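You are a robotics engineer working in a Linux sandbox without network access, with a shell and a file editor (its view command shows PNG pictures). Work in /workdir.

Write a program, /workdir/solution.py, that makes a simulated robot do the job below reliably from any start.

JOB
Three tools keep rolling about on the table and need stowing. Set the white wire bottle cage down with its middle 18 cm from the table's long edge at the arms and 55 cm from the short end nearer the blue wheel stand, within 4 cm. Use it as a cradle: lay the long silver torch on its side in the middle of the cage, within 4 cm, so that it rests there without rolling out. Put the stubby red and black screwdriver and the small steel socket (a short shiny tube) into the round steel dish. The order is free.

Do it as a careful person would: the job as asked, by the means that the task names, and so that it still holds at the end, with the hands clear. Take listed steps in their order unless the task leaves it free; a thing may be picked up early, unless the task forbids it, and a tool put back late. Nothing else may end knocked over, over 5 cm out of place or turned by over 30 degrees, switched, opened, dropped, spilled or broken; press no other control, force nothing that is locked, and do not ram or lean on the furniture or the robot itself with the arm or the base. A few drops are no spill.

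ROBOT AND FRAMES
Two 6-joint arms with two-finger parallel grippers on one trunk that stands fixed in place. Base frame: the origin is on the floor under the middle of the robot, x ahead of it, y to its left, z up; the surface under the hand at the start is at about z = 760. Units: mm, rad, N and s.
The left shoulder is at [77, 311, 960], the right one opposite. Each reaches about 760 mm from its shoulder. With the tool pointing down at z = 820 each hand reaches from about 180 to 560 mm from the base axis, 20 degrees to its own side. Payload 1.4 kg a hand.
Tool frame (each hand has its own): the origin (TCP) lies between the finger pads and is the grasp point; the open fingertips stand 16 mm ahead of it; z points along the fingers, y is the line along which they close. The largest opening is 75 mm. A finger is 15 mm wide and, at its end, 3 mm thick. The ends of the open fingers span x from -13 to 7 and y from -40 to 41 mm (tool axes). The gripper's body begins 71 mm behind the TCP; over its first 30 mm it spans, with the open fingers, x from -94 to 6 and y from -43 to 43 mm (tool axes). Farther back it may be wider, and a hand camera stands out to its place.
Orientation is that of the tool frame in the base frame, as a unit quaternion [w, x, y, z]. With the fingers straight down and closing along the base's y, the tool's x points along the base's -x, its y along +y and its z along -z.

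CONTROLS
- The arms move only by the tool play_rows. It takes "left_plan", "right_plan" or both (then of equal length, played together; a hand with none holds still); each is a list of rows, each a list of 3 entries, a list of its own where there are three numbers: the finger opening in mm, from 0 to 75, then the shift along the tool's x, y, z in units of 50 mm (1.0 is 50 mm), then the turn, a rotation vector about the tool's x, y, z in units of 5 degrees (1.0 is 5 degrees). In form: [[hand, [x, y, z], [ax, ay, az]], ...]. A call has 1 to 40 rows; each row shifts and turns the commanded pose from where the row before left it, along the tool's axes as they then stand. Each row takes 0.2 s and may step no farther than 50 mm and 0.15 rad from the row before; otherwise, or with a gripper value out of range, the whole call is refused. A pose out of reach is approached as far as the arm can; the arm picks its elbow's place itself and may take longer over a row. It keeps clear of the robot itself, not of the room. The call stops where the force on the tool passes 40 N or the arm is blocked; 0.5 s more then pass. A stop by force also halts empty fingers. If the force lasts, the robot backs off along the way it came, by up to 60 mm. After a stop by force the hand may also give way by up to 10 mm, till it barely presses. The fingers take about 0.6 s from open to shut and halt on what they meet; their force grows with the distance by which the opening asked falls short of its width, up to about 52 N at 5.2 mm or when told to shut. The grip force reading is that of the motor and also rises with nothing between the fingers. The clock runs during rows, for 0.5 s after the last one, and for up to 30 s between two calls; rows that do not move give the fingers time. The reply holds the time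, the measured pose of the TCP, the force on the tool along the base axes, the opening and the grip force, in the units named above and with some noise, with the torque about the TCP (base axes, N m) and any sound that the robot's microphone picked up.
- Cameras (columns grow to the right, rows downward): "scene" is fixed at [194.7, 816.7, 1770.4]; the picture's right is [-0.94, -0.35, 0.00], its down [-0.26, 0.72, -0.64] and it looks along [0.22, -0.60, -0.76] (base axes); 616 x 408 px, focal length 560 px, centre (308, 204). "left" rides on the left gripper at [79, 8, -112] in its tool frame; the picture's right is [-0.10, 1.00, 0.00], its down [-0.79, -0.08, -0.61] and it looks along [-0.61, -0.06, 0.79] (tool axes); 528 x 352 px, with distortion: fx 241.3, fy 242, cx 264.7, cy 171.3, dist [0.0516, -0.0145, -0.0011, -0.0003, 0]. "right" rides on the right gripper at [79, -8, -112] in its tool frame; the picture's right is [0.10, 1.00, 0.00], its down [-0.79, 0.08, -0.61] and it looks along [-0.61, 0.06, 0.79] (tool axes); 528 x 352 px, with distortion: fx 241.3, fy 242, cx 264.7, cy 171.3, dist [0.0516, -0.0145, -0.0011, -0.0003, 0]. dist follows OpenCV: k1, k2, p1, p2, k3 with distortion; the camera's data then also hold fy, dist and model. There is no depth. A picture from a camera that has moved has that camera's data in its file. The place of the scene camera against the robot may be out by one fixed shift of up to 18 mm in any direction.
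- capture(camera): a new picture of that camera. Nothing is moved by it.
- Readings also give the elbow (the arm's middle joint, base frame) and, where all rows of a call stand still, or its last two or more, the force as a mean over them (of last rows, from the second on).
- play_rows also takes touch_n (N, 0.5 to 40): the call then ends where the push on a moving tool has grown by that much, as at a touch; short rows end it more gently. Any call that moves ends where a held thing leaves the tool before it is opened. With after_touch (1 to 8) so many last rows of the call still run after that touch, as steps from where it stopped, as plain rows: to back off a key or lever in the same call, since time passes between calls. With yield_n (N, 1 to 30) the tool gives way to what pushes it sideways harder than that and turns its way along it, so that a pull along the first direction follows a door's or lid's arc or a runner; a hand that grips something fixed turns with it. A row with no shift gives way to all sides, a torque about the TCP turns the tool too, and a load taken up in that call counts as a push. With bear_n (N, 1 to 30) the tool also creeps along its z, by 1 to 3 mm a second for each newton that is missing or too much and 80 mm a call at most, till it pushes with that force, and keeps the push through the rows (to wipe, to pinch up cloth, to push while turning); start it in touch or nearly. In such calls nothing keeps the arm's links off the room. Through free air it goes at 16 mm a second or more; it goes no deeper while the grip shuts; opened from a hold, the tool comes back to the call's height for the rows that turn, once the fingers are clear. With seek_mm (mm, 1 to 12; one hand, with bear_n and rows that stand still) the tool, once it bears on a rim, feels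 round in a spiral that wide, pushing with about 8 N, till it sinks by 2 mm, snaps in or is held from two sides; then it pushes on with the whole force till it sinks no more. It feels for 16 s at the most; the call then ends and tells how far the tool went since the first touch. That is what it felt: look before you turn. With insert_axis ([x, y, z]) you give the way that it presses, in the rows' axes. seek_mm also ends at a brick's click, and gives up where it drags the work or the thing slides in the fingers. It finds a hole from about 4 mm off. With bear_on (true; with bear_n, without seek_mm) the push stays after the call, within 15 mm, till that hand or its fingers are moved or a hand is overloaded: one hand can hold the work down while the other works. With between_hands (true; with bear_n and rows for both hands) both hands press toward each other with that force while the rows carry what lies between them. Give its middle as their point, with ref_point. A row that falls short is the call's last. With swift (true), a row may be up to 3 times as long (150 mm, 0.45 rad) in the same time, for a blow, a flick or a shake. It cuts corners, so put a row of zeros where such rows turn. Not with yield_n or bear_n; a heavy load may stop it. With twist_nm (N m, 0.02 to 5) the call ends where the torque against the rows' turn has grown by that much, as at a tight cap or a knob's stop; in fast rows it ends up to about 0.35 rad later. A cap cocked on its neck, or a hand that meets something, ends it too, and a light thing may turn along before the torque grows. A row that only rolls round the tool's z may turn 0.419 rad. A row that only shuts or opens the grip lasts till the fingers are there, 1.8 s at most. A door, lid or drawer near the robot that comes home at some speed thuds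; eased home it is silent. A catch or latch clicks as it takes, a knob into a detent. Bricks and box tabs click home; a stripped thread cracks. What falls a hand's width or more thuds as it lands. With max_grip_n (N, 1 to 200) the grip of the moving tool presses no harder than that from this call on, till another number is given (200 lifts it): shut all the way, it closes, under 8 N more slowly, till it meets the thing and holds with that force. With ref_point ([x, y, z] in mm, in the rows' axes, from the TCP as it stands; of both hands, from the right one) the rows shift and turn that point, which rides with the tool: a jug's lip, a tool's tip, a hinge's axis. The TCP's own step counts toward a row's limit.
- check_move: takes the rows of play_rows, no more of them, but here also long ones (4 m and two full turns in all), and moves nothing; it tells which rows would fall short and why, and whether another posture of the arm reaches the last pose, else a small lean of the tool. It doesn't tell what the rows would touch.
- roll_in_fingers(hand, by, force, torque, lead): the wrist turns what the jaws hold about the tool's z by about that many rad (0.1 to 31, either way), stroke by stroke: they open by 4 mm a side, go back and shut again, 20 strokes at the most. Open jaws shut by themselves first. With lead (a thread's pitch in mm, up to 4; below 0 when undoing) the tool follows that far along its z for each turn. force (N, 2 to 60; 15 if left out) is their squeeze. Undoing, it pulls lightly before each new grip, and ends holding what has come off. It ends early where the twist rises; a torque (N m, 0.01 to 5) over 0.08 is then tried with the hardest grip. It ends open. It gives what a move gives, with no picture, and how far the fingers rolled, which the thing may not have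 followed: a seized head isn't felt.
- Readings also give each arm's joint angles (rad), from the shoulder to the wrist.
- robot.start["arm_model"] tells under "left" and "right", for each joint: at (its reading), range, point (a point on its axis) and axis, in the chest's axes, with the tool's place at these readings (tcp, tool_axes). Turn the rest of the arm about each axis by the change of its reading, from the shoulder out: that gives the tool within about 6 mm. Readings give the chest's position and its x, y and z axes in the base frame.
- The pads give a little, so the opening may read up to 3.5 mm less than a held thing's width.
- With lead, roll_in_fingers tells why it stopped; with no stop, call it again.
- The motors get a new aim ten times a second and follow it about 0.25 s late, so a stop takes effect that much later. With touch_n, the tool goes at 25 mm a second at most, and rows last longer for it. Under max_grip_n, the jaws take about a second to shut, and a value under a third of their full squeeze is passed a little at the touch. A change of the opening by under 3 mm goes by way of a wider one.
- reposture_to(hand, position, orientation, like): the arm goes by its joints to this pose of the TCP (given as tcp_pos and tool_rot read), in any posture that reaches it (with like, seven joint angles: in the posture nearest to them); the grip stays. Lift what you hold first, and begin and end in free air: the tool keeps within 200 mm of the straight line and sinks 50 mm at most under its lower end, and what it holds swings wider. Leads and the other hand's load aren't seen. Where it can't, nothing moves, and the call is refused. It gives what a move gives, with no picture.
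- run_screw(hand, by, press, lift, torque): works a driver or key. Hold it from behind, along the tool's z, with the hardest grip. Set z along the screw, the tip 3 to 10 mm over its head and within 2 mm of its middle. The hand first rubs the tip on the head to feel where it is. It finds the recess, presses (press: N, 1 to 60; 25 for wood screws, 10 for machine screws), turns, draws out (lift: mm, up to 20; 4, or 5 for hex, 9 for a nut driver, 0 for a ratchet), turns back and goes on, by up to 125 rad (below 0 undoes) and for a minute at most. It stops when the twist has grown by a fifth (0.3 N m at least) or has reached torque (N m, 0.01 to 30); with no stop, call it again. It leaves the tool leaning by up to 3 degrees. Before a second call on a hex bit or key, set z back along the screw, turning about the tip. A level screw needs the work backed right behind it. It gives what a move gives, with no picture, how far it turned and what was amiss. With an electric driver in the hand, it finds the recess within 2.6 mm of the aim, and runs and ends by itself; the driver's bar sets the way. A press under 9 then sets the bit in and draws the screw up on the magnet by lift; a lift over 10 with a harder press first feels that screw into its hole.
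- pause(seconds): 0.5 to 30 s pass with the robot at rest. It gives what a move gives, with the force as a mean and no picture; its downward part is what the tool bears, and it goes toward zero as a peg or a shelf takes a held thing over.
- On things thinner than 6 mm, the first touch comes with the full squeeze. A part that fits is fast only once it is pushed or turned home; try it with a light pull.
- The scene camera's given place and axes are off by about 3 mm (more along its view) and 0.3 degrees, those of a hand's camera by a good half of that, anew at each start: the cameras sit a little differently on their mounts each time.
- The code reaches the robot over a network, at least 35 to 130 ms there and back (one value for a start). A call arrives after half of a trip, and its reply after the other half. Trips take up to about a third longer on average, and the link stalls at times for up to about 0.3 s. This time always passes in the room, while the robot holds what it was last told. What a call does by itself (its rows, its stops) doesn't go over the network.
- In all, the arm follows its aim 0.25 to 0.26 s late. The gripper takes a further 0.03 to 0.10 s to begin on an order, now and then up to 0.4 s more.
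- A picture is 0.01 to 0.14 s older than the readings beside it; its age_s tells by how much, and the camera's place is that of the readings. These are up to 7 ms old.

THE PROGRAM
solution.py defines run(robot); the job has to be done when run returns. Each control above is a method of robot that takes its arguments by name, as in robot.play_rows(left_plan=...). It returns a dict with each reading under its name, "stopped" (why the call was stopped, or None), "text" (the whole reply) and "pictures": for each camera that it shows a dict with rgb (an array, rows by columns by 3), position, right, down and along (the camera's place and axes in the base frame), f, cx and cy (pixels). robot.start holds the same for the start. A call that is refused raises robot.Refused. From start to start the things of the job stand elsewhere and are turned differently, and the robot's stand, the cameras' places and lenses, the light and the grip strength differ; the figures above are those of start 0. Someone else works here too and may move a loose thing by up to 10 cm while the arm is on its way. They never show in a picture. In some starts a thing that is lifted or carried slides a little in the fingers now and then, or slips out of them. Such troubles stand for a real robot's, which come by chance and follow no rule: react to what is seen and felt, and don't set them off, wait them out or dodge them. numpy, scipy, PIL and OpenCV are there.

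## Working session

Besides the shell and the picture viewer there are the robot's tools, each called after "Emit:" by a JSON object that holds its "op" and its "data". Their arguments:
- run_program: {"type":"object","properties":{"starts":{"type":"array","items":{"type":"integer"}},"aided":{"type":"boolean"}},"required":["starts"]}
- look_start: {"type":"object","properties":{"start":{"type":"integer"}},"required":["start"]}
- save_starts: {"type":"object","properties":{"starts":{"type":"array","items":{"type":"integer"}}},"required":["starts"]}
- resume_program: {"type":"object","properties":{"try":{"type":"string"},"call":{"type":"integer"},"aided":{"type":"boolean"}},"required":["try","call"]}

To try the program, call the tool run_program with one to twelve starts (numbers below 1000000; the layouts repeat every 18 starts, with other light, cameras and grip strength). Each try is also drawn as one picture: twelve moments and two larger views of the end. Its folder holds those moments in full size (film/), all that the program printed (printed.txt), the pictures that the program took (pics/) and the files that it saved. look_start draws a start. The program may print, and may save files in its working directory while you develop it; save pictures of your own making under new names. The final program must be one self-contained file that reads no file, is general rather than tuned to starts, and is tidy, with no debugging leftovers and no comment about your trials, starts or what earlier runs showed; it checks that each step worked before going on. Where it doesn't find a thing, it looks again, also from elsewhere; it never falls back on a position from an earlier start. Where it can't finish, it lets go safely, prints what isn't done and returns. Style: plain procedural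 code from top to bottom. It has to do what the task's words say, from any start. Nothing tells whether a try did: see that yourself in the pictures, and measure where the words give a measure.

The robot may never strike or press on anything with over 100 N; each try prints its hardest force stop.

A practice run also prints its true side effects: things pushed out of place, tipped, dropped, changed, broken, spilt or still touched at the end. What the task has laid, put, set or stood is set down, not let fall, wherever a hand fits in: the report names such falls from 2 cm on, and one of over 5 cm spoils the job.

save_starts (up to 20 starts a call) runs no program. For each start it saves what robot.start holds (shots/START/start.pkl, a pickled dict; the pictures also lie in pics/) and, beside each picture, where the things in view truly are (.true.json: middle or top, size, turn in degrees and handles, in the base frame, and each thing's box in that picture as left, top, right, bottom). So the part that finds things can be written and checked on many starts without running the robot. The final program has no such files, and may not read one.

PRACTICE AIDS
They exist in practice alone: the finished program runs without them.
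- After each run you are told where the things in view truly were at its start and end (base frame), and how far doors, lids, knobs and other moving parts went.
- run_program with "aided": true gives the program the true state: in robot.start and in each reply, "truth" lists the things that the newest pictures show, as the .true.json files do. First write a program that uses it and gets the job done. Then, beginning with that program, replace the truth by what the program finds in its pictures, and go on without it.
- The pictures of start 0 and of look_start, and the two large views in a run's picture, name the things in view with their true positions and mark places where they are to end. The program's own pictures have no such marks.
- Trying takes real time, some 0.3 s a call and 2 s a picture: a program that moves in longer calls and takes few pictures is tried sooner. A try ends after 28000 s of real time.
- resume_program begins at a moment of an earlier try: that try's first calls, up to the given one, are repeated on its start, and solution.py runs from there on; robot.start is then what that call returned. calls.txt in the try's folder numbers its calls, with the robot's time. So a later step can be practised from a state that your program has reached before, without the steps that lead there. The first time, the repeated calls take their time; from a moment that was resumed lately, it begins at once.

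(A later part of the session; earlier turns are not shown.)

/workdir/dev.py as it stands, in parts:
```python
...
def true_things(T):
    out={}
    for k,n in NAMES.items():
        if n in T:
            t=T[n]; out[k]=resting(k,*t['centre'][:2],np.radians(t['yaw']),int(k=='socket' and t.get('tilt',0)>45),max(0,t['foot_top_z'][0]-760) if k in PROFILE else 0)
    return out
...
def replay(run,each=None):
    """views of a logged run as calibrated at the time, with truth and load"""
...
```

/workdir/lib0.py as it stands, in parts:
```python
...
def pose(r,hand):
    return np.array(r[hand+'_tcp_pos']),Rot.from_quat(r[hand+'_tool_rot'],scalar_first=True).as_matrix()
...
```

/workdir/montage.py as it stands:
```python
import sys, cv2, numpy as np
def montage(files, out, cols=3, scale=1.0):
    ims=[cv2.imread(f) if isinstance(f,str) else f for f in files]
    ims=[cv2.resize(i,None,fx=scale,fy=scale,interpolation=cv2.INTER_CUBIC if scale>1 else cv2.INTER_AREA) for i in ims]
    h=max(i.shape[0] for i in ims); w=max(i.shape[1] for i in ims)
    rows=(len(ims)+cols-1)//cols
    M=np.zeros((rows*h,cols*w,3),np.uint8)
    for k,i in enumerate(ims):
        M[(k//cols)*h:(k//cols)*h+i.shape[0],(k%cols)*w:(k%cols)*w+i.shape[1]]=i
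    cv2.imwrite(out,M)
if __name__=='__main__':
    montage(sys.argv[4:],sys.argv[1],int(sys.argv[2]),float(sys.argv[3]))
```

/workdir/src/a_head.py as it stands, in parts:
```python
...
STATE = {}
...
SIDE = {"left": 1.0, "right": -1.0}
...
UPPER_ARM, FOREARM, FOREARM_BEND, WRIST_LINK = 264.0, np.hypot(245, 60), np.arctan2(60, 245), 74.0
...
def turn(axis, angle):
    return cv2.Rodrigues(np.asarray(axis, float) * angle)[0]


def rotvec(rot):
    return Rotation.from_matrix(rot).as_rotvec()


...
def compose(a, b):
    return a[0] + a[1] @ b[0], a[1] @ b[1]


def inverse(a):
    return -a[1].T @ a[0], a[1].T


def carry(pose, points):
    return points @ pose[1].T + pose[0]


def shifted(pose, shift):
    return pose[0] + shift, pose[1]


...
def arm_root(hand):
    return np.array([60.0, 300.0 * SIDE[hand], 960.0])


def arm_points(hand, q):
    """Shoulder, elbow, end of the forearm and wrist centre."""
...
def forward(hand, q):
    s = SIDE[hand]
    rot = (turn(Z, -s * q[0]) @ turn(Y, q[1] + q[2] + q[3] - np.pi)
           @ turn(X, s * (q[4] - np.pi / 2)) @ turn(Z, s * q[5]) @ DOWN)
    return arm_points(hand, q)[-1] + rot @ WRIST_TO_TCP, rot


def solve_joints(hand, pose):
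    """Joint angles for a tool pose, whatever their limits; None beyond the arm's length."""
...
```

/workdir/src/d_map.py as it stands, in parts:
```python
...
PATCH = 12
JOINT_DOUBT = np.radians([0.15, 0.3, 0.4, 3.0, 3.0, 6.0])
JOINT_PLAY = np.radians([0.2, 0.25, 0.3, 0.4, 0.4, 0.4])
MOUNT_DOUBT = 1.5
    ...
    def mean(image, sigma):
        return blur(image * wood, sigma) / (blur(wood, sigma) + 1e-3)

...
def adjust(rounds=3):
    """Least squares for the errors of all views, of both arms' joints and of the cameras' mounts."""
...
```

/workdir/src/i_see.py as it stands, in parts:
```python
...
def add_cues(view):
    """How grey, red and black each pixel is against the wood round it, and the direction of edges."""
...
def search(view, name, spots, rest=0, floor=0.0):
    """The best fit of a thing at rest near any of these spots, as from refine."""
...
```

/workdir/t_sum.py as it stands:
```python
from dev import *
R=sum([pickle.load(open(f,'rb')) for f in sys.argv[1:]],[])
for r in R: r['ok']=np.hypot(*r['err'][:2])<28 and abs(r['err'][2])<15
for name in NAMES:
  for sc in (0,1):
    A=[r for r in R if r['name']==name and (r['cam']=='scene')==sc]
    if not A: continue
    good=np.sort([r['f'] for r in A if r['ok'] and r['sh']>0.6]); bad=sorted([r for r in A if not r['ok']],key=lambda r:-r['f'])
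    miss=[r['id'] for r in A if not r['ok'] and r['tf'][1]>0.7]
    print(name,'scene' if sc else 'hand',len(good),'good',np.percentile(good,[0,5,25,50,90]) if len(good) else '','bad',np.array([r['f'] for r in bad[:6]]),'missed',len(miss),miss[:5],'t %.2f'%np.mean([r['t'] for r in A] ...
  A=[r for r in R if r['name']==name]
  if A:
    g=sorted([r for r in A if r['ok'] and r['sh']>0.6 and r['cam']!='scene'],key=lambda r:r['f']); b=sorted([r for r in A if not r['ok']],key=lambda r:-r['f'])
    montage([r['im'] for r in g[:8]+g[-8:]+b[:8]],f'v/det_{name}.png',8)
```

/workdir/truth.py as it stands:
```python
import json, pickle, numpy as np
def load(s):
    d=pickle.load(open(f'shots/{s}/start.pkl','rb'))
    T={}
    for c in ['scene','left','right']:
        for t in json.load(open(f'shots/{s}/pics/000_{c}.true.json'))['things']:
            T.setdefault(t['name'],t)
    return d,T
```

View /workdir/v/a.png

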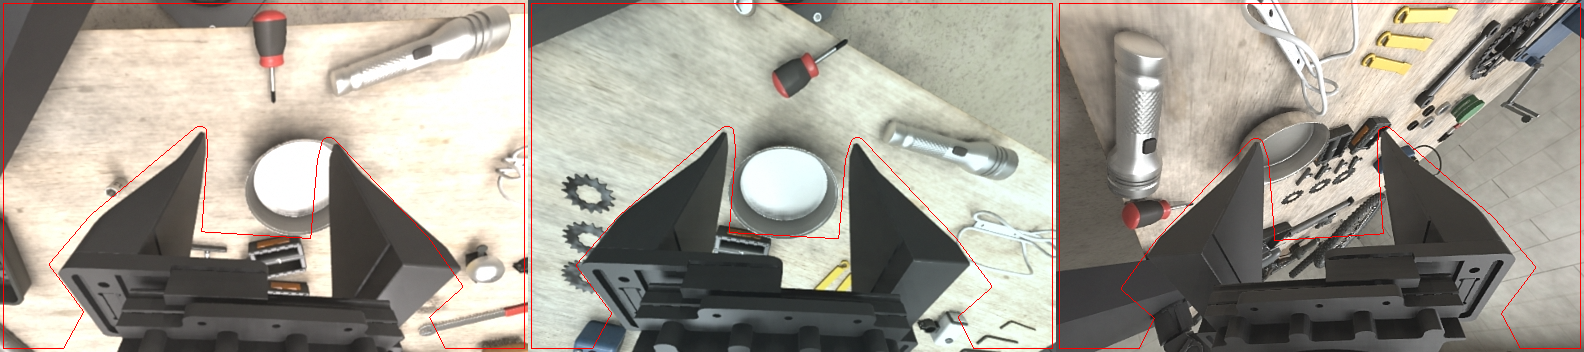

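```bash
cd /workdir; export OMP_NUM_THREADS=1
cat > t_gauge.py <<'EOF'
from t_det import *
import dev
G=dev.__dict__
for run in sys.argv[1:]:
    V=replay(run); VW=STATE['views']; T={}
    for w in V: T={**w['truth'],**T}
    TT=true_things(T)
    # rays to things (fixed pixel observations)
    obs=[]
    for k,v in enumerate(VW):
        add_cues(v)
        for name,thr,z in (('dish',0.65,42),('socket',0.56,14),('cage',0.45,25)):
            if name not in TT: continue
            f,sh,p=search(v,name,TT[name][0][:2]+np.mgrid[-21:22:3,-21:22:3].reshape(2,-1).T)
            if f>thr and sh>0.7: obs.append((k,name,carry(inverse(v['pose']),p[0]+z*Z),TT[name][0]+z*Z))
    def report(tag):
        E=[]
        for k,name,ray,P in obs:
            o,R=VW[k]['pose']; d=R@ray; E.append((o+d*(P[2]-o[2])/d[2]-P)[:2])
        E=np.array(E); print(run,tag,'mean',E.mean(0),'sd',E.std(0),'scene',VW[0]['error']*[1,1,1,1e3,1e3,1e3]//1,*[np.round(STATE['bias'][h]*[1e3,1e3,1e3,1e3,1e3,1e3,1,1,1]) for h in SIDE])
    report('as is')
    for tag,jd,jp in (('loose',[1,1,1,3,3,6],[.2,.25,.3,.4,.4,.4]),('loose2',[1,1,1,3,3,6],[.1,.1,.1,.2,.2,.2]),('play',[.15,.3,.4,3,3,6],[.1,.2,.3,1,1,1]),('tight',[.05,.05,.05,3,3,6],[.05,.05,.05,1,1,1])):
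        G['JOINT_DOUBT']=np.radians(jd); G['JOINT_PLAY']=np.radians(jp); adjust(5); report(tag)
    G['JOINT_DOUBT']=np.radians([.15,.3,.4,3,3,6]); G['JOINT_PLAY']=np.radians([.2,.25,.3,.4,.4,.4]); adjust(5)
    # implied joint errors after aligning the gauge to truth (similarity in the plane)
    A=[];B=[]
    for k,name,ray,P in obs:
        o,R=VW[k]['pose']; d=R@ray; A.append((o+d*(P[2]-o[2])/d[2])[:2]); B.append(P[:2])
    A=np.array(A)@[1,1j];B=np.array(B)@[1,1j]; m,c=np.linalg.lstsq(np.c_[A,np.ones(len(A))],B,rcond=None)[0]
    print(' scale',abs(m),'rot mrad',1e3*np.angle(m))
    for v in VW:
        o,R=v['pose']; p=m*(o[0]+1j*o[1])+c; pose=(np.array([p.real,p.imag,760+abs(m)*(o[2]-760)]),turn(Z,np.angle(m))@R)
        if v['camera']=='scene': print('  scene',pose[0]-v['given'][0],1e3*rotvec(pose[1]@v['given'][1].T)); continue
        h=v['camera']; tool=compose(pose,inverse(STATE['mount'][h])); rd=forward(h,v['joints'])
        print('  ',h[0],np.round(v['joints'],1),'dq',np.round(1e3*(solve_joints(h,tool)-v['joints'])),'dtcp',np.round(tool[0]-rd[0]),'tool',np.round((tool[0]-rd[0])@rd[1]),np.round(1e3*rotvec(rd[1].T@tool[1])))
EOF
python t_gauge.py 012_start6 012_start3
```

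```text
012_start6 as is mean [-13.4   1.5] sd [1.29 0.74] scene [-18.   4. -15.   2.  -2. -10.] [  7.  -1.   4.  45.  20. -40.   3.   1.   0.] [ -2.  15.  -4.  61.  -0. -12.  -2.   0.  -1.]
012_start6 loose mean [-12.76   1.77] sd [1.07 0.78] scene [-17.   5. -15.   2.  -2.  -9.] [  7.  -0.   4.  45.  20. -40.   2.   1.   0.] [ -6.  26. -12.  63.  -1. -15.  -2.   1.  -1.]
012_start6 loose2 mean [-12.92   1.8 ] sd [1.18 0.58] scene [-17.   5. -14.   1.  -2.  -9.] [  7.   1.   4.  44.  19. -41.   3.   1.  -1.] [ -6.  25. -12.  65.  -1. -15.  -2.   1.  -1.]
012_start6 play mean [-13.43   1.5 ] sd [1.32 0.91] scene [-18.   4. -15.   1.  -3. -10.] [  8.  -1.   5.  44.  19. -40.   3.   1.   0.] [ -3.  17.  -4.  57.   0. -10.  -2.   0.  -1.]
012_start6 tight mean [-13.68   1.31] sd [1.49 0.41] scene [-16.   5. -11.   0.  -2. -10.] [  6.   1.   1.  46.  18. -42.   4.   1.   0.] [-1.  3.  0. 64.  7. -7. -4.  2.  3.]
 scale 1.002290795181742 rot mrad 6.33563696306469
  scene [ -1.2    5.19 -12.31] [ 2.14 -1.99 -3.18]
   l [-0.4  0.2  1.5  1.4  1.6 -0.4] dq [ 14.  30. -40.  56.   7. -30.] dtcp [-2. -2.  3.] tool [ 2. -2. -3.] [10. 45. 44.]
   r [0.9 0.5 1.1 1.5 1.6 0.9] dq [-36.  71. -91.  95.   1. -51.] dtcp [  9. -13.  -3.] tool [ -9. -13.   3.] [ 58.  48. -16.]
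   l [-0.9  0.3  1.7  1.2  1.6 -0.2] dq [ 26.  13. -13.  53.   2. -17.] dtcp [ -1. -11.   1.] tool [ 8. -8. -1.] [11. 53. 42.]
   l [-0.3  0.1  1.9  1.3  1.5  0.3] dq [ 16.  26. -33.  48.  10. -26.] dtcp [-3. -1.  4.] tool [ 4.  0. -4.] [-24.  35.  39.]
   l [0.5 0.2 1.8 1.2 1.4 1. ] dq [ -3.  33. -43.  56.  30. -43.] dtcp [0. 7. 1.] tool [-4.  6. -2.] [-54.  -0.  33.]
   l [1.  0.6 1.2 1.3 1.5 0.4] dq [-17.  35. -41.  64.  32. -57.] dtcp [ 8. 13. -2.] tool [ 1. 16.  1.] [-51.  42.  39.]
   l [-0.5  0.6  1.5  1.1  1.4  0.9] dq [ 29.  26. -42.  62.   8. -18.] dtcp [ -1. -11.   1.] tool [11. -0.  0.] [-46.  21.  39.]
   l [-0.2  0.5  1.7  0.9  1.7 -1.5] dq [  8.  43. -71.  78.  10. -32.] dtcp [ 3. -1.  2.] tool [-1.  3. -2.] [49. 11. 48.]
   l [-0.2 -0.1  2.4  0.8  1.6 -0.2] dq [ 16.  31. -28.  42.  13. -25.] dtcp [-3. -0.  2.] tool [ 2. -0. -2.] [-2. 46. 41.]
   l [-0.1  0.4  2.   1.   1.4  0.5] dq [ 13.  24. -45.  60.  13. -29.] dtcp [-1. -0.  5.] tool [ 2.  0. -4.] [-34.  28.  34.]
   l [0.1 0.5 2.  1.  1.2 0.8] dq [  7.  24. -49.  59.  20. -32.] dtcp [1. 2. 4.] tool [ 0.  1. -5.] [-40.  10.  26.]
   l [ 0.7 -0.1  2.3  0.8  1.7  1.1] dq [-13.  34. -24.  41.  26. -55.] dtcp [ 1. 11. -2.] tool [-4. 10.  2.] [-59.   3.  49.]
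   l [0.9 0.8 1.3 1.  1.4 1.7] dq [-10.  44. -66.  81.  36. -51.] dtcp [ 4. 11. -6.] tool [-11.   5.   4.] [-55. -41.  31.]
   r [ 0.8  0.3  2.   0.8  1.6 -1.3] dq [-34.  49. -49.  78.   0. -46.] dtcp [  4. -13.  -4.] tool [13.  4.  4.] [-76.  18. -13.]
   l [0.4 0.5 1.4 1.2 1.5 1. ] dq [  2.  40. -61.  71.  26. -39.] dtcp [-2.  6. -0.] tool [-1.  6. -0.] [-56.   7.  40.]
   l [ 0.4  0.3  1.6  1.1  1.4 -1. ] dq [-10.  52. -65.  68.  25. -52.] dtcp [ 5.  8. -2.] tool [7. 6. 0.] [34. 48. 33.]
012_start3 as is mean [10.2  11.49] sd [2.35 1.72] scene [  3.  17. -12.  -2.  -4.  13.] [-13.   8.  -6.  27.  18.  -7.  -5.   6.   1.] [  1.  -4.   9. -60. -47.  37.  -3.  -2.   2.]
012_start3 loose mean [10.69 13.45] sd [3.03 2.69] scene [  4.  22. -11.  -2.  -5.  19.] [-29.  10. -15.  35.  16. -12.  -2.   3.   2.] [  6.  -2.   5. -59. -47.  36.  -3.  -2.   2.]
012_start3 loose2 mean [11.11 14.76] sd [3.32 3.48] scene [ 5. 25. -9. -2. -5. 22.] [-31.   7. -12.  34.  17. -10.  -1.   4.   1.] [  8.   1.   0. -57. -47.  35.  -3.  -2.   2.]
012_start3 play mean [10.13 11.59] sd [2.31 1.85] scene [  3.  17. -12.  -2.  -5.  13.] [-16.   7.  -6.  27.  17.  -6.  -5.   6.   1.] [  1.  -5.   9. -59. -47.  37.  -3.  -2.   2.]
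012_start3 tight mean [11.05 12.05] sd [2.32 1.91] scene [  3.  16. -10.  -1.  -6.  13.] [-6.  2.  0. 26. 20.  3. -7. 11.  2.] [  0.   1.   1. -56. -49.  36.  -3.  -2.   3.]
 scale 1.0017982233956302 rot mrad -13.61414150438598
  scene [ -5.08  -2.22 -10.1 ] [-1.98 -3.97  0.05]
   l [0.5 0.3 1.5 1.4 1.6 0.5] dq [ -4.  14. -16.  23.  18.  -8.] dtcp [ 1.  5. -0.] tool [-1.  5. -0.] [-26.   9.   4.]
   r [0.5 0.2 1.6 1.4 1.6 0.5] dq [-23. -51.  70. -74. -48.  27.] dtcp [ 0.  3. -3.] tool [-0.  3.  3.] [-68. -27.  49.]
   l [ 0.2  0.7  1.1  0.8  1.5 -0. ] dq [  2.  25. -41.  47.  15.   0.] dtcp [-2.  2. -3.] tool [3. 2. 1.] [-14.  31.   1.]
   l [ 0.5  0.7  1.   1.2  1.5 -0. ] dq [ -5.  33. -52.  49.  16.  -7.] dtcp [ 1.  5. -1.] tool [2. 5. 1.] [-16.  31.   2.]
   r [0.4 0.4 1.5 1.3 1.4 1.3] dq [-26. -60.  95. -90. -45.  26.] dtcp [ 0. -1. -2.] tool [-1. -0.  2.] [-69.  29.  44.]
   r [ 0.1 -0.2  2.2  1.4  1.5  0.6] dq [-59. -49.  46. -61. -41. -10.] dtcp [ 4. -1. -6.] tool [-5.  1.  5.] [-79. -31.  42.]
   l [0.3 1.  0.9 0.5 1.6 0. ] dq [ -1.  33. -54.  54.  15.  -5.] dtcp [-0.  4. -6.] tool [5. 3. 3.] [-16.  33.   4.]
   r [ 0.4  0.9  0.8  0.9  1.3 -0.5] dq [-16. -62. 118. -98. -49.  32.] dtcp [-1.  0.  4.] tool [-2.  1. -4.] [-18. -58.  32.]
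   r [ 0.8  1.   0.8  1.4  1.6 -1.7] dq [   5.  -68.  148. -124.  -44.   58.] dtcp [-9.  4. -8.] tool [-10.   1.   8.] [ 48. -40.  54.]
   l [0.6 0.7 1.2 1.  1.6 0.4] dq [ -5.  26. -38.  41.  19.  -8.] dtcp [ 2.  6. -2.] tool [0. 6. 2.] [-28.  21.   5.]
   l [0.9 1.  0.8 1.3 1.6 0.6] dq [ -9.  35. -54.  51.  26. -12.] dtcp [ 5.  8. -3.] tool [-3.  9.  2.] [-40.  10.   3.]
   r [ 0.7  0.3  1.8  0.9  1.5 -0.7] dq [ -0. -31.  55. -73. -39.  50.] dtcp [-5.  7. -4.] tool [-6.  6.  4.] [  2. -63.  47.]
   r [ 0.1  0.   2.4  0.9  1.8 -1.2] dq [-32. -37.  46. -75. -50.  17.] dtcp [ 1.  2. -8.] tool [-4. -0.  7.] [ 34. -72.  60.]
   r [-0.2 -0.2  2.4  0.8  1.7  0.3] dq [-67. -35.  33. -64. -61. -21.] dtcp [ 6. -5. -2.] tool [-7. -2.  3.] [-66. -43.  51.]
   r [ 0.3  0.4  1.5  1.1  1.6 -0. ] dq [-25. -42.  69. -80. -50.  25.] dtcp [ 2.  1. -3.] tool [-2.  0.  3.] [-45. -54.  51.]
   r [ 0.4  0.6  1.2  1.4  1.6 -1.7] dq [ -7. -56. 100. -98. -47.  46.] dtcp [-4.  3. -6.] tool [-5.  1.  6.] [ 58. -42.  54.]
```

```bash
cd /workdir; export OMP_NUM_THREADS=1
cat > t_gauge.py <<'EOF'
from t_det import *
import dev
from scipy.optimize import least_squares
G=dev.__dict__; OUT=[]
for run in sys.argv[1:]:
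    G['JOINT_DOUBT']=np.radians([.15,.3,.4,3,3,6]); G['JOINT_PLAY']=np.radians([.2,.25,.3,.4,.4,.4])
    V=replay(run); VW=STATE['views']; T={}
    for w in V: T={**w['truth'],**T}
    TT=true_things(T)
    G['JOINT_DOUBT']=np.radians([3,3,3,3,3,6]); G['JOINT_PLAY']=np.radians([1.5,1.5,1.5,2,2,2]); adjust(5)
    obs=[]
    for k,v in enumerate(VW):
        add_cues(v)
        for name,thr,z in (('dish',0.65,42),('socket',0.56,14),('cage',0.45,25)):
            if name not in TT: continue
            f,sh,p=search(v,name,TT[name][0][:2]+np.mgrid[-30:31:3,-30:31:3].reshape(2,-1).T)
            if f>thr and sh>0.7: obs.append((k,name,p[0],TT[name][0]))
    A=np.array([o[2][:2] for o in obs])@[1,1j];B=np.array([o[3][:2] for o in obs])@[1,1j]; M=np.c_[A,np.ones(len(A))]; m,c=np.linalg.lstsq(M,B,rcond=None)[0]
    print(run,'scale %.4f'%abs(m),'resid %.1f'%np.abs(M@[m,c]-B).mean(),sorted({o[1] for o in obs}))
    D={'left':[],'right':[]}; linked={l[0] for l in STATE['links']}|{l[1] for l in STATE['links']}
    for k,v in enumerate(VW):
        o,R=v['pose']; p=m*(o[0]+1j*o[1])+c; pose=(np.array([p.real,p.imag,760+abs(m)*(o[2]-760)]),turn(Z,np.angle(m))@R)
        if v['camera']=='scene': print('  scene',pose[0]-v['given'][0],1e3*rotvec(pose[1]@v['given'][1].T)); continue
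        if k in linked: D[v['camera']].append((v['joints'],pose))
    for h in D:
        mount=STATE['mount'][h]; OUT.append((run,h,mount,D[h]))
        def res(x,prior=True):
            r=[]
            for q,pose in D[h]:
                p=compose(shifted(forward(h,q+x[:6]),x[6:9]),shifted(mount,x[9:])); r+=[(p[0]-pose[0])/1.5,rotvec(p[1]@pose[1].T)/0.005]
            return np.concatenate(r+[x[:3]/0.006,x[9:]/1.5,x[6:9]/20]) if prior else np.array(r)
        x=least_squares(res,np.zeros(12),loss='soft_l1').x; r=res(x,False)
        q=np.array([0.2,0.4,1.6,1.14,np.pi/2,0])
        print('  ',h,len(D[h]),'bias',np.round(1e3*x[:6]),'shift',np.round(x[6:9]),'mount',x[9:].round(1),'rms',(1.5*r[::2].std(0)).round(1),(5*r[1::2].std(0)).round(1),'-err@ref',np.round(forward(h,q)[0]-forward(h,q+x[:6])[0]))
pickle.dump(OUT,open('data/gauge.pk','wb'))
EOF
python t_gauge.py 012_start6 012_start3 012_start41; python - <<'EOF'
import pickle
d=pickle.load(open('/workdir/shots/6/start.pkl','rb')); print(d['arm_model']['left'] if 'left' in d['arm_model'] else d['arm_model']); print(d['chest position'],d['chest axes'])
EOF
```

```text
012_start6 scale 1.0110 resid 0.6 ['cage', 'dish', 'socket']
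  scene [ -1.39   5.28 -12.98] [ 2.27 -1.86 -3.05]
   left 14 bias [  1.  -1.   0.  48.  19. -41.] shift [12. -3. -1.] mount [ 2.4  1.1 -0.2] rms [0.6 0.7 1.6] [10.4  4.   1.5] -err@ref [10. -7. -3.]
   right 2 bias [ -1.   2.   2.  73.  -0. -15.] shift [18.  0. -4.] mount [-1.  1.  0.] rms [0.7 0.2 0.5] [0.9 1.7 1.6] -err@ref [18.  5. -3.]
012_start3 scale 1.0187 resid 0.6 ['cage', 'dish', 'socket']
  scene [ -4.95  -2.57 -10.22] [-2.26 -3.92 -0.61]
   left 6 bias [ 1.  1.  0. 30. 18. -3.] shift [ 6. -1. -2.] mount [-0.2  0.1 -0.7] rms [0.7 0.5 0.9] [3.4 2.7 1.1] -err@ref [ 6. -4. -1.]
   right 10 bias [ -8.   2.  -0. -57. -47.  43.] shift [-13.  -9.  -2.] mount [-3.  -1.7  0.3] rms [0.5 0.5 0.7] [5.8 5.3 2.4] -err@ref [-12.  -9.   2.]
012_start41 scale 1.0245 resid 0.7 ['cage', 'dish', 'socket']
  scene [ 7.9   1.55 -4.33] [ 1.34 -1.45  0.41]
   left 9 bias [-10.  -2.  -2. -12. -27.  39.] shift [-4.  4.  0.] mount [-0.1  2.4 -0.5] rms [1.  0.8 1.7] [4.5 3.2 1.9] -err@ref [-3.  4. -1.]
   right 7 bias [ -1.  -6.  -1.   5.   8. -43.] shift [ 2.  2. -3.] mount [ 0.4  1.4 -0.2] rms [0.8 0.7 0.7] [1.7 6.4 2.1] -err@ref [-0.  3. -2.]
{'at': [-0.37071, 0.20839, 0.0, 1.54113, 1.38719, 1.579, -0.36617], 'range': [[-2.58309, 3.01942], [-1.53589, 2.05949], [0.0, 0.0], [0.03491, 3.05433], [-1.53589, 1.53589], [0.03491, 3.10669], [-2.05949, 2.05949]], 'point': [[60.0, 300.0, -40.9], [78.7, 307.2, 0.0], [78.7, 307.2, 0.0], [129.6, 327.0, 258.3], [364.2, 418.2, 273.7], [401.4, 432.7, 199.9], [364.6, 418.7, 164.4]], 'axis': [[0.0, 0.0, -1.0], [-0.3622, 0.9321, 0.0], [0.0, 0.0, 0.0], [-0.3622, 0.9321, 0.0], [-0.3622, 0.9321, 0.0], [0.9321, 0.3622, 0.0048], [-0.0015, -0.0094, 1.0]], 'slides': [False, False, False, False, False, False, False], 'tcp': [320.8, 419.7, 33.4], 'tool_axes': [[-1.0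, -0.0045, -0.0015], [-0.0045, 0.9999, 0.0094], [0.0015, 0.0094, -1.0]]}
[0.1, 0.1, 959.9] [[1.0, -0.0002, 0.0], [0.0002, 1.0, 0.0], [0.0, 0.0, 1.0]]
```

```bash
cd /workdir; export OMP_NUM_THREADS=1
cat > /tmp/q.py <<'EOF'
import sys; sys.path.insert(0,'/workdir')
from dev import *
from scipy.optimize import least_squares
for run,h,mount,D in pickle.load(open('data/gauge.pk','rb')):
    if len(D)<6: continue
    def res(x,prior=True):
        r=[]
        for q,pose in D:
            p=compose(shifted(forward(h,q+x[:6]),x[6:9]),shifted(mount,x[9:12])); r+=[(pose[0]-p[0])/1.5,rotvec(pose[1]@p[1].T)/0.005]
        return np.concatenate(r+[x[:3]/0.002,x[9:12]/1.5,x[6:9]/20]) if prior else np.array(r)
    x=least_squares(res,np.zeros(12),loss='soft_l1').x; r=res(x,False)
    print(run,h,np.round(1e3*x[:6]),x[6:].round(1))
    for (q,pose),a,b in zip(D,r[::2],r[1::2]):
        Rz=turn(Z,-SIDE[h]*q[0]); print('   ',q.round(1),'pitch %.1f'%(q[1:4].sum()-np.pi),(1.5*a@Rz).round(1),(5*b@Rz).round(0))
EOF
python /tmp/q.py
```

```text
012_start6 left [  0.  -0.   0.  48.  19. -41.] [11.5 -3.3 -1.2  2.4  1.1 -0.3]
    [-0.4  0.2  1.5  1.4  1.6 -0.4] pitch -0.0 [-0.1  0.3  0.4] [-12.  -2.  -1.]
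    [-0.9  0.3  1.7  1.2  1.6 -0.2] pitch -0.0 [-0.5 -0.3 -0.3] [-18.   6.  -1.]
    [-0.3  0.1  1.9  1.3  1.5  0.3] pitch 0.1 [0.  0.9 0.7] [-7. -7.  2.]
    [0.5 0.2 1.8 1.2 1.4 1. ] pitch 0.1 [-0.2 -0.3 -0.4] [11. -2.  1.]
    [1.  0.6 1.2 1.3 1.5 0.4] pitch -0.0 [-0.1 -0.2 -2.7] [14.  9.  1.]
    [-0.5  0.6  1.5  1.1  1.4  0.9] pitch 0.0 [ 0.  -2.4  1.4] [-9.  2. -4.]
    [-0.2  0.5  1.7  0.9  1.7 -1.5] pitch -0.1 [ 0.3 -0.1  0.2] [-10.   2.   2.]
    [-0.2 -0.1  2.4  0.8  1.6 -0.2] pitch -0.0 [-0.4 -0.3  0.4] [-6. -3.  1.]
    [-0.1  0.4  2.   1.   1.4  0.5] pitch 0.3 [1.3 0.3 0.8] [-3. -5.  2.]
    [0.1 0.5 2.  1.  1.2 0.8] pitch 0.3 [ 0.2  0.1 -0. ] [  4. -11.   1.]
    [ 0.7 -0.1  2.3  0.8  1.7  1.1] pitch -0.1 [-1.3  0.2 -0.8] [ 8.  5. -0.]
    [0.9 0.8 1.3 1.  1.4 1.7] pitch -0.1 [-0.5  0.7 -5.1] [18. 11.  1.]
    [0.4 0.5 1.4 1.2 1.5 1. ] pitch -0.1 [-0.7 -0.4  0.4] [7. 3. 1.]
    [ 0.4  0.3  1.6  1.1  1.4 -1. ] pitch -0.1 [ 0.5 -0.3  0.5] [7. 6. 0.]
012_start3 left [ 0.  0.  0. 30. 18. -4.] [ 6.1 -1.3 -2.  -0.2  0.1 -0.6]
    [0.5 0.3 1.5 1.4 1.6 0.5] pitch -0.0 [0.1 0.2 0.9] [-0. -6. -2.]
    [ 0.2  0.7  1.1  0.8  1.5 -0. ] pitch -0.5 [-0.7 -1.2  1. ] [-4.  1. -0.]
    [ 0.5  0.7  1.   1.2  1.5 -0. ] pitch -0.2 [0.2 0.4 0. ] [-1. -1.  1.]
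    [0.3 1.  0.9 0.5 1.6 0. ] pitch -0.7 [-0.6 -0.2 -0.5] [-2.  2. -2.]
    [0.6 0.7 1.2 1.  1.6 0.4] pitch -0.2 [ 0.3  0.  -0.1] [ 1. -0.  0.]
    [0.9 1.  0.8 1.3 1.6 0.6] pitch -0.0 [-0.   1.  -1.6] [7. 2. 0.]
012_start3 right [ -3.   0.   0. -56. -46.  47.] [-11.5  -9.9  -2.7  -2.6  -1.8   0.1]
    [0.5 0.2 1.6 1.4 1.6 0.5] pitch -0.0 [ 0.1 -0.   0.2] [ 0. -1. -0.]
    [0.4 0.4 1.5 1.3 1.4 1.3] pitch 0.1 [-0.2 -0.7 -0.3] [-1. -3. -2.]
    [ 0.1 -0.2  2.2  1.4  1.5  0.6] pitch 0.2 [-0.6  1.2 -0.6] [  2. -14.   2.]
    [ 0.4  0.9  0.8  0.9  1.3 -0.5] pitch -0.6 [ 0.7 -1.7  0.1] [-6.  8.  1.]
    [ 0.8  1.   0.8  1.4  1.6 -1.7] pitch 0.1 [-0.2 -0.  -2.2] [-8.  9. -3.]
    [ 0.7  0.3  1.8  0.9  1.5 -0.7] pitch -0.1 [1.4 0.4 0.7] [-9.  7. -1.]
    [ 0.1  0.   2.4  0.9  1.8 -1.2] pitch 0.1 [-0.6  0.7  0.5] [ 7. -5.  0.]
    [-0.2 -0.2  2.4  0.8  1.7  0.3] pitch -0.1 [-0.7  0.2  0.9] [ 3. -5.  5.]
    [ 0.3  0.4  1.5  1.1  1.6 -0. ] pitch -0.1 [ 0.2 -1.4  0.5] [-0.  2.  1.]
    [ 0.4  0.6  1.2  1.4  1.6 -1.7] pitch 0.1 [-0.8  0.2 -0.5] [-0.  1. -3.]
012_start41 left [ -5.  -0.  -0. -16. -26.  44.] [-2.9  5.8  0.8  0.1  2.1 -1. ]
    [0.5 0.1 1.6 1.4 1.6 0.5] pitch 0.0 [-1.7 -2.1  0.8] [ 0. -4.  2.]
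    [ 0.2  0.5  1.4  0.7  1.6 -0. ] pitch -0.5 [-1.7  1.4  1.6] [-1.  2. -1.]
    [ 0.5  0.5  1.4  1.1  1.6 -0.1] pitch -0.2 [-0.2  0.3  0.4] [-1.  2.  1.]
    [ 0.2  0.8  0.8  1.1  1.6 -0. ] pitch -0.3 [-0.6  1.7  1.2] [-2.  3. -0.]
    [ 0.   1.   0.8  1.1  1.  -1.2] pitch -0.2 [ 0.5 -0.1  1.2] [-3. -2. -2.]
    [ 0.7  0.8  1.2  1.2  1.7 -1. ] pitch 0.1 [ 0.9  0.5 -0.9] [-3.  0.  3.]
    [0.4 0.7 1.4 1.1 1.4 1.2] pitch 0.1 [-0.4 -0.8 -0.6] [ 1. -4. -2.]
    [0.9 0.6 1.6 1.  1.4 1.6] pitch 0.0 [ 1.7 -0.5 -2.4] [ 7. 10.  1.]
    [0.8 0.8 1.4 1.1 1.1 1.2] pitch 0.2 [ 1.1  1.6 -4. ] [ 3. -6.  1.]
012_start41 right [ -0.  -1.  -0.  -1.   7. -43.] [ 0.9  1.7 -1.1  0.5  1.4 -0.3]
    [0.7 0.1 1.5 1.5 1.6 0.7] pitch -0.0 [-0.5  1.2  1. ] [-2.  2.  1.]
    [0.5 0.3 1.6 1.3 1.4 1. ] pitch 0.1 [ 0.8 -0.6 -0. ] [-3. -1. -2.]
    [ 0.3 -0.4  2.3  1.4  1.5  0.3] pitch 0.2 [-1.1  0.6 -1.5] [-1. -8.  3.]
    [ 0.9  0.2  2.   0.9  1.4 -1.3] pitch -0.0 [-0.4 -1.6 -0.4] [11.  7.  0.]
    [0.4 0.1 2.3 0.9 1.5 0.5] pitch 0.1 [ 1.3 -0.5 -1. ] [-2. -4. -1.]
    [0.4 0.5 1.4 1.3 1.6 1.4] pitch 0.0 [-0.8 -0.2  0.8] [1. 2. 4.]
    [ 0.4  0.3  1.6  1.1  1.5 -0.7] pitch -0.1 [0.1 0.8 0.8] [-1.  5. -1.]
```

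```bash
cd /workdir; export OMP_NUM_THREADS=1
cat > /tmp/q.py <<'EOF'
import sys; sys.path.insert(0,'/workdir')
from dev import *
from scipy.optimize import least_squares
for run,h,mount,D in pickle.load(open('data/gauge.pk','rb')):
    if len(D)<6: continue
    root=arm_root(h)
    def tool(q,x,mode):
        P=arm_points(h,q); t=forward(h,q); rad=lambda p:(p-root)@turn(Z,-SIDE[h]*q[0])[:,0]
        sag=np.array([0,x[15]*(rad(P[1])+rad(P[2])+rad(t[0]))/800,x[16]*(rad(P[2])+rad(t[0])-2*rad(P[1]))/500,0,0,0])
        p=forward(h,q+x[:6]+sag)
        if mode=='root': R=turn(x[12:15],1.0); p=(root+R@(p[0]-root),R@p[1])
        if mode=='tcp': R=turn(x[12:15],1.0); p=(p[0],R@p[1])
        if mode=='tool': R=turn(x[12:15],1.0); p=(p[0],p[1]@R)
        return shifted(p,x[6:9])
    for mode,sg,jd in (('none',1e-5,.002),('none',0.02,.03),('root',1e-5,.002),('root',1e-5,.03),('root',0.02,.03),('tcp',1e-5,.002),('tcp',0.02,.03),('tool',0.02,.03)):
      def res(x,prior=True):
        r=[]
        for q,pose in D:
            p=compose(tool(q,x,mode),shifted(mount,x[9:12])); r+=[(pose[0]-p[0])/1.0,rotvec(pose[1]@p[1].T)/0.003]
        return np.concatenate(r+[x[:3]/jd,x[9:12]/1.5,x[6:9]/20,x[12:15]/0.03,x[15:]/sg]) if prior else np.array(r)
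      s=least_squares(res,np.zeros(17),loss='soft_l1'); x=s.x; r=res(x,False)
      print(run[4:],h[0],mode,'cost %.0f'%s.cost,np.round(1e3*x[:6]),np.round(x[6:12]),np.round(1e3*x[12:]),'rms %.1f %.1f'%(r[::2].std(),3*r[1::2].std()))
    print()
EOF
python /tmp/q.py
```

```text
start6 l none cost 63 [  1.  -1.   0.  48.  19. -41.] [12. -3. -2.  2.  1. -1.] [ 0. -0.  0.  0.  0.] rms 1.1 7.0
start6 l none cost 58 [  1.  -7. -14.  44.  20. -40.] [12. -3. -0.  2.  1. -0.] [ 0.  0. -0.  6. 21.] rms 0.9 6.4
start6 l root cost 24 [  0.   9.   1.  56.  15. -40.] [13. -3. -4.  2.  1. -0.] [  3. -20.  -1.   0.   0.] rms 0.6 2.8
start6 l root cost 19 [  1.  13.   5.  49.  15. -40.] [13. -3. -2.  2.  1. -1.] [  2. -21.  -1.   0.   0.] rms 0.6 2.8
start6 l root cost 15 [  1.   7.  -6.  46.  17. -40.] [13. -3. -1.  2.  1. -0.] [  1. -21.  -1.   6.  15.] rms 0.5 2.1
start6 l tcp cost 28 [  1.   3.  -1.  63.  17. -43.] [15. -3. -1.  2.  1. -0.] [  2. -20.   2.   0.   0.] rms 1.0 2.8
start6 l tcp cost 22 [  1.   1. -17.  65.  18. -42.] [14. -3. -1.  2.  1. -0.] [  0. -21.   3.   6.  13.] rms 0.9 2.1
start6 l tool cost 47 [  0.   1. -12.  51.  19. -52.] [12. -4. -1.  1.  1. -0.] [  3.  -9. -11.   0.  15.] rms 1.0 5.9

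start3 l none cost 9 [ 1.  0.  0. 30. 18. -3.] [ 6. -1. -2. -0.  0. -1.] [0. 0. 0. 0. 0.] rms 0.7 2.7
start3 l none cost 7 [  3. -13.   4.  25.  18.  -2.] [ 6. -0. -1. -1. -0. -1.] [ 0. -0. -0.  9.  2.] rms 0.6 2.1
start3 l root cost 7 [ 0.  1.  0. 39. 16. -2.] [ 8. -1. -7. -0. -0. -2.] [-3. -9. -2.  0.  0.] rms 0.7 1.9
start3 l root cost 6 [-0. 15.  2. 29. 16. -5.] [ 6. -2. -3. -0.  0. -1.] [ -7. -15.   0.   0.   0.] rms 0.6 1.7
start3 l root cost 4 [ 0. -1.  4. 25. 15. -3.] [ 7. -1. -2. -1. -0. -1.] [ -5. -15.  -0.   8.   5.] rms 0.5 0.9
start3 l tcp cost 6 [-0.  0.  0. 42. 19. -4.] [ 7. -3. -2. -1.  0. -1.] [ -8. -10.  -2.   0.   0.] rms 0.6 1.8
start3 l tcp cost 5 [-1. -9.  6. 36. 20. -2.] [ 6. -3. -1. -2. -0. -0.] [-7. -8. -4.  7. -2.] rms 0.6 1.3
start3 l tool cost 5 [ 1. -7.  5. 36. 23. -0.] [ 6. -2. -1. -2. -0. -1.] [ 7. -8.  3.  7. -3.] rms 0.5 1.7

start3 r none cost 30 [ -7.   1.   0. -56. -47.  44.] [-12.  -9.  -3.  -3.  -2.   0.] [ 0. -0.  0.  0.  0.] rms 0.6 4.8
start3 r none cost 18 [-11. -15.  -7. -51. -46.  40.] [-12.  -8.  -3.  -4.  -1.   1.] [-0.  0. -0. 11.  7.] rms 0.5 3.5
start3 r root cost 20 [ -0.   2.   0. -52. -56.  40.] [-12.  -9.  -4.  -4.  -2.   0.] [ -8.  -9. -11.   0.   0.] rms 0.5 3.7
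start3 r root cost 19 [ -6.  11.  -1. -54. -56.  40.] [-13.  -9.  -3.  -3.  -2.   0.] [ -6. -14.  -6.   0.   0.] rms 0.5 3.6
start3 r root cost 13 [ -6.  -2.  -7. -53. -52.  40.] [-11.  -8.  -3.  -4.  -2.   1.] [ -1. -14.  -6.   8.  11.] rms 0.4 2.4
start3 r tcp cost 23 [ -7.   1.   0. -46. -57.  41.] [ -9. -10.  -2.  -3.  -2.   1.] [ -8. -14.  -4.   0.   0.] rms 0.7 3.5
start3 r tcp cost 15 [-11.  -9. -10. -44. -52.  40.] [-11.  -8.  -3.  -4.  -2.   1.] [ -3. -10.  -0.   8.   8.] rms 0.6 2.6
start3 r tool cost 16 [-11. -15.  -6. -52. -45.  28.] [-12.  -8.  -3.  -3.  -1.   1.] [-3.  2. 12. 11.  5.] rms 0.5 3.2

start41 l none cost 27 [ -8.  -1.  -1. -15. -27.  41.] [-3.  4.  1.  0.  2. -1.] [-0.  0. -0. -0. -0.] rms 1.3 3.3
start41 l none cost 22 [-11.  -8. -10.   1. -27.  38.] [-4.  3. -3. -0.  3. -0.] [-0. -0. -0.  3. -3.] rms 1.2 3.4
start41 l root cost 18 [ -0.   1.  -0.  -7. -33.  37.] [-3.  2. -2. -0.  3. -0.] [  2. -11.  13.   0.   0.] rms 0.9 3.0
start41 l root cost 17 [ -6.  10.  -8.  -5. -33.  37.] [-4.  3. -2. -0.  3. -0.] [  1. -14.   6.   0.   0.] rms 0.7 2.9
start41 l root cost 15 [ -7.  -0. -17.  -7. -37.  37.] [-4.  3. -1. -0.  3. -0.] [  4. -15.   7.   6.  13.] rms 0.7 2.7
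start41 l tcp cost 27 [-10.  -1.  -0. -14. -26.  42.] [-4.  3.  1. -0.  3. -1.] [-1. -1. -3. -0. -0.] rms 1.3 3.3
start41 l tcp cost 21 [-16.  -8.   1.  -6. -26.  40.] [-4.  1. -1. -0.  3.  0.] [-2. -2. -8.  2. -4.] rms 1.1 3.2
start41 l tool cost 20 [-13.  -2.  -7.  -2. -26.  12.] [-4.  2. -1. -1.  1. -0.] [  3.  -3. -23.  -1.  -1.] rms 1.1 2.9

start41 r none cost 17 [ -0.  -2.  -1.   1.   8. -43.] [ 1.  2. -2.  0.  2. -0.] [ 0.  0.  0. -0.  0.] rms 0.8 4.0
start41 r none cost 12 [ -0. -23.  -3.  11.   8. -43.] [ 3.  3. -4.  0.  1. -0.] [ 0.  0.  0. 10.  6.] rms 0.7 3.4
start41 r root cost 14 [ -0.  -1.  -0.   5.   0. -45.] [ 2.  2. -3.  0.  1. -0.] [ -4. -10.  -2.   0.   0.] rms 0.6 4.0
start41 r root cost 13 [ -1. -17.  -1.   9.  -1. -46.] [ 3.  2. -4.  0.  2. -0.] [-11.   1.  -1.   0.   0.] rms 0.6 3.4
start41 r root cost 10 [ -1. -29.  -1.   9.  -1. -45.] [ 3.  2. -3.  0.  1. -0.] [-11.   2.  -1.  10.   5.] rms 0.6 2.7
start41 r tcp cost 15 [ -0.  -2.  -0. -10.  -3. -40.] [-0. -1. -1.  1.  2. -1.] [-14.   4.   3.   0.   0.] rms 0.8 3.2
start41 r tcp cost 11 [ -2. -21.  -4.  -1.   1. -40.] [ 1.  1. -4.  0.  1. -0.] [-10.   6.   5.  10.   7.] rms 0.7 2.6
start41 r tool cost 11 [ -1. -21.  -2.  15.   7. -28.] [ 4.  3. -4. -0.  1. -0.] [ -1.  -4. -16.   8.   3.] rms 0.7 2.8
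```

```bash
cd /workdir; export OMP_NUM_THREADS=1
cat > /tmp/q.py <<'EOF'
import sys; sys.path.insert(0,'/workdir')
from dev import *
from scipy.optimize import least_squares
F=[]
def tool(h,q,x):
    root=arm_root(h)
    up,fore=np.sin(q[1]),np.sin(q[1]+q[2]-FOREARM_BEND)
    sag=np.array([0,x[15]*(up+0.6*fore),x[16]*fore,0,0,0])
    p=forward(h,q+x[:6]+sag); R=turn(x[12:15]*[1,1,0],1.0); return root+R@(p[0]-root)+x[6:9],R@p[1]
for run,h,mount,D in pickle.load(open('data/gauge.pk','rb')):
    if len(D)<6: continue
    def res(x,prior=True):
        r=[]
        for q,pose in D:
            p=compose(tool(h,q,x),shifted(mount,x[9:12])); r+=[(pose[0]-p[0])/1.0,rotvec(pose[1]@p[1].T)/0.003]
        return np.concatenate(r+[x[:3]/[0.006,0.015,0.015],x[9:12]/1.5,x[6:9]/20,(x[12:15]-[0,-0.015,0])/0.008,(x[15:]-0.007)/0.005]) if prior else np.array(r)
    s=least_squares(res,np.zeros(17),loss='soft_l1'); x=s.x; r=res(x,False); F.append((h,x))
    print(run[4:],h[0],'cost %.0f'%s.cost,np.round(1e3*x[:6]),np.round(x[6:12]),np.round(1e3*x[12:]),'rms %.1f %.1f'%(r[::2].std(),3*r[1::2].std()))
B=[]
for q1 in np.arange(-0.4,0.7,0.1):
  for q2 in np.arange(-0.2,1.0,0.2):
    for q3 in np.arange(1,2.4,0.2):
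      for pitch in (-0.6,-0.3,0):
       for q6 in (-0.5,0,0.5):
        q=np.array([q1,q2,q3,np.pi+pitch-q2-q3,np.pi/2,q6]); E=np.array([tool(h,q,x)[0]-forward(h,q)[0] for h,x in F]); B.append((np.sqrt((E**2).mean()),q,E))
B.sort(key=lambda b:b[0])
for b in B[:6]: print(b[0].round(2),b[1])
print(B[0][2])
EOF
python /tmp/q.py
```

```text
start6 l cost 17 [  1.   6.  -2.  49.  16. -40.] [13. -3. -2.  2.  1. -0.] [  1. -21.  -0.   7.   8.] rms 0.5 2.6
start3 l cost 4 [ 0. -1.  1. 25. 16. -4.] [ 7. -1. -2. -0. -0. -1.] [ -6. -14.  -0.  10.   7.] rms 0.5 1.0
start3 r cost 15 [-10.  -2.  -3. -53. -51.  42.] [-11.  -8.  -4.  -4.  -2.   0.] [ -0. -14.   0.  10.   6.] rms 0.4 2.7
start41 l cost 17 [-13.  -0.  -9.  -8. -35.  37.] [-4.  3. -1. -0.  3. -0.] [  2. -15.   0.   7.   6.] rms 0.7 3.0
start41 r cost 12 [ -1. -17.  -3.   8.  -1. -44.] [ 3.  2. -3.  0.  1. -0.] [-6. -7. -0.  9.  7.] rms 0.5 3.3
1.29 [-0.   -0.2   2.2   0.84  1.57 -0.5 ]
1.31 [-0.    0.    2.    1.14  1.57  0.5 ]
1.32 [-0.   -0.2   2.    1.04  1.57 -0.5 ]
1.32 [-0.1  -0.2   2.2   0.84  1.57 -0.5 ]
1.33 [-0.    0.    2.    0.84  1.57 -0.5 ]
1.33 [-0.   -0.2   2.2   1.14  1.57  0.5 ]
[[ 0.76  0.97 -1.29]
 [-1.2   1.24 -2.08]
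 [ 0.2  -0.88 -0.23]
 [-1.2  -1.05  2.54]
 [ 2.06 -0.01  0.53]]
```

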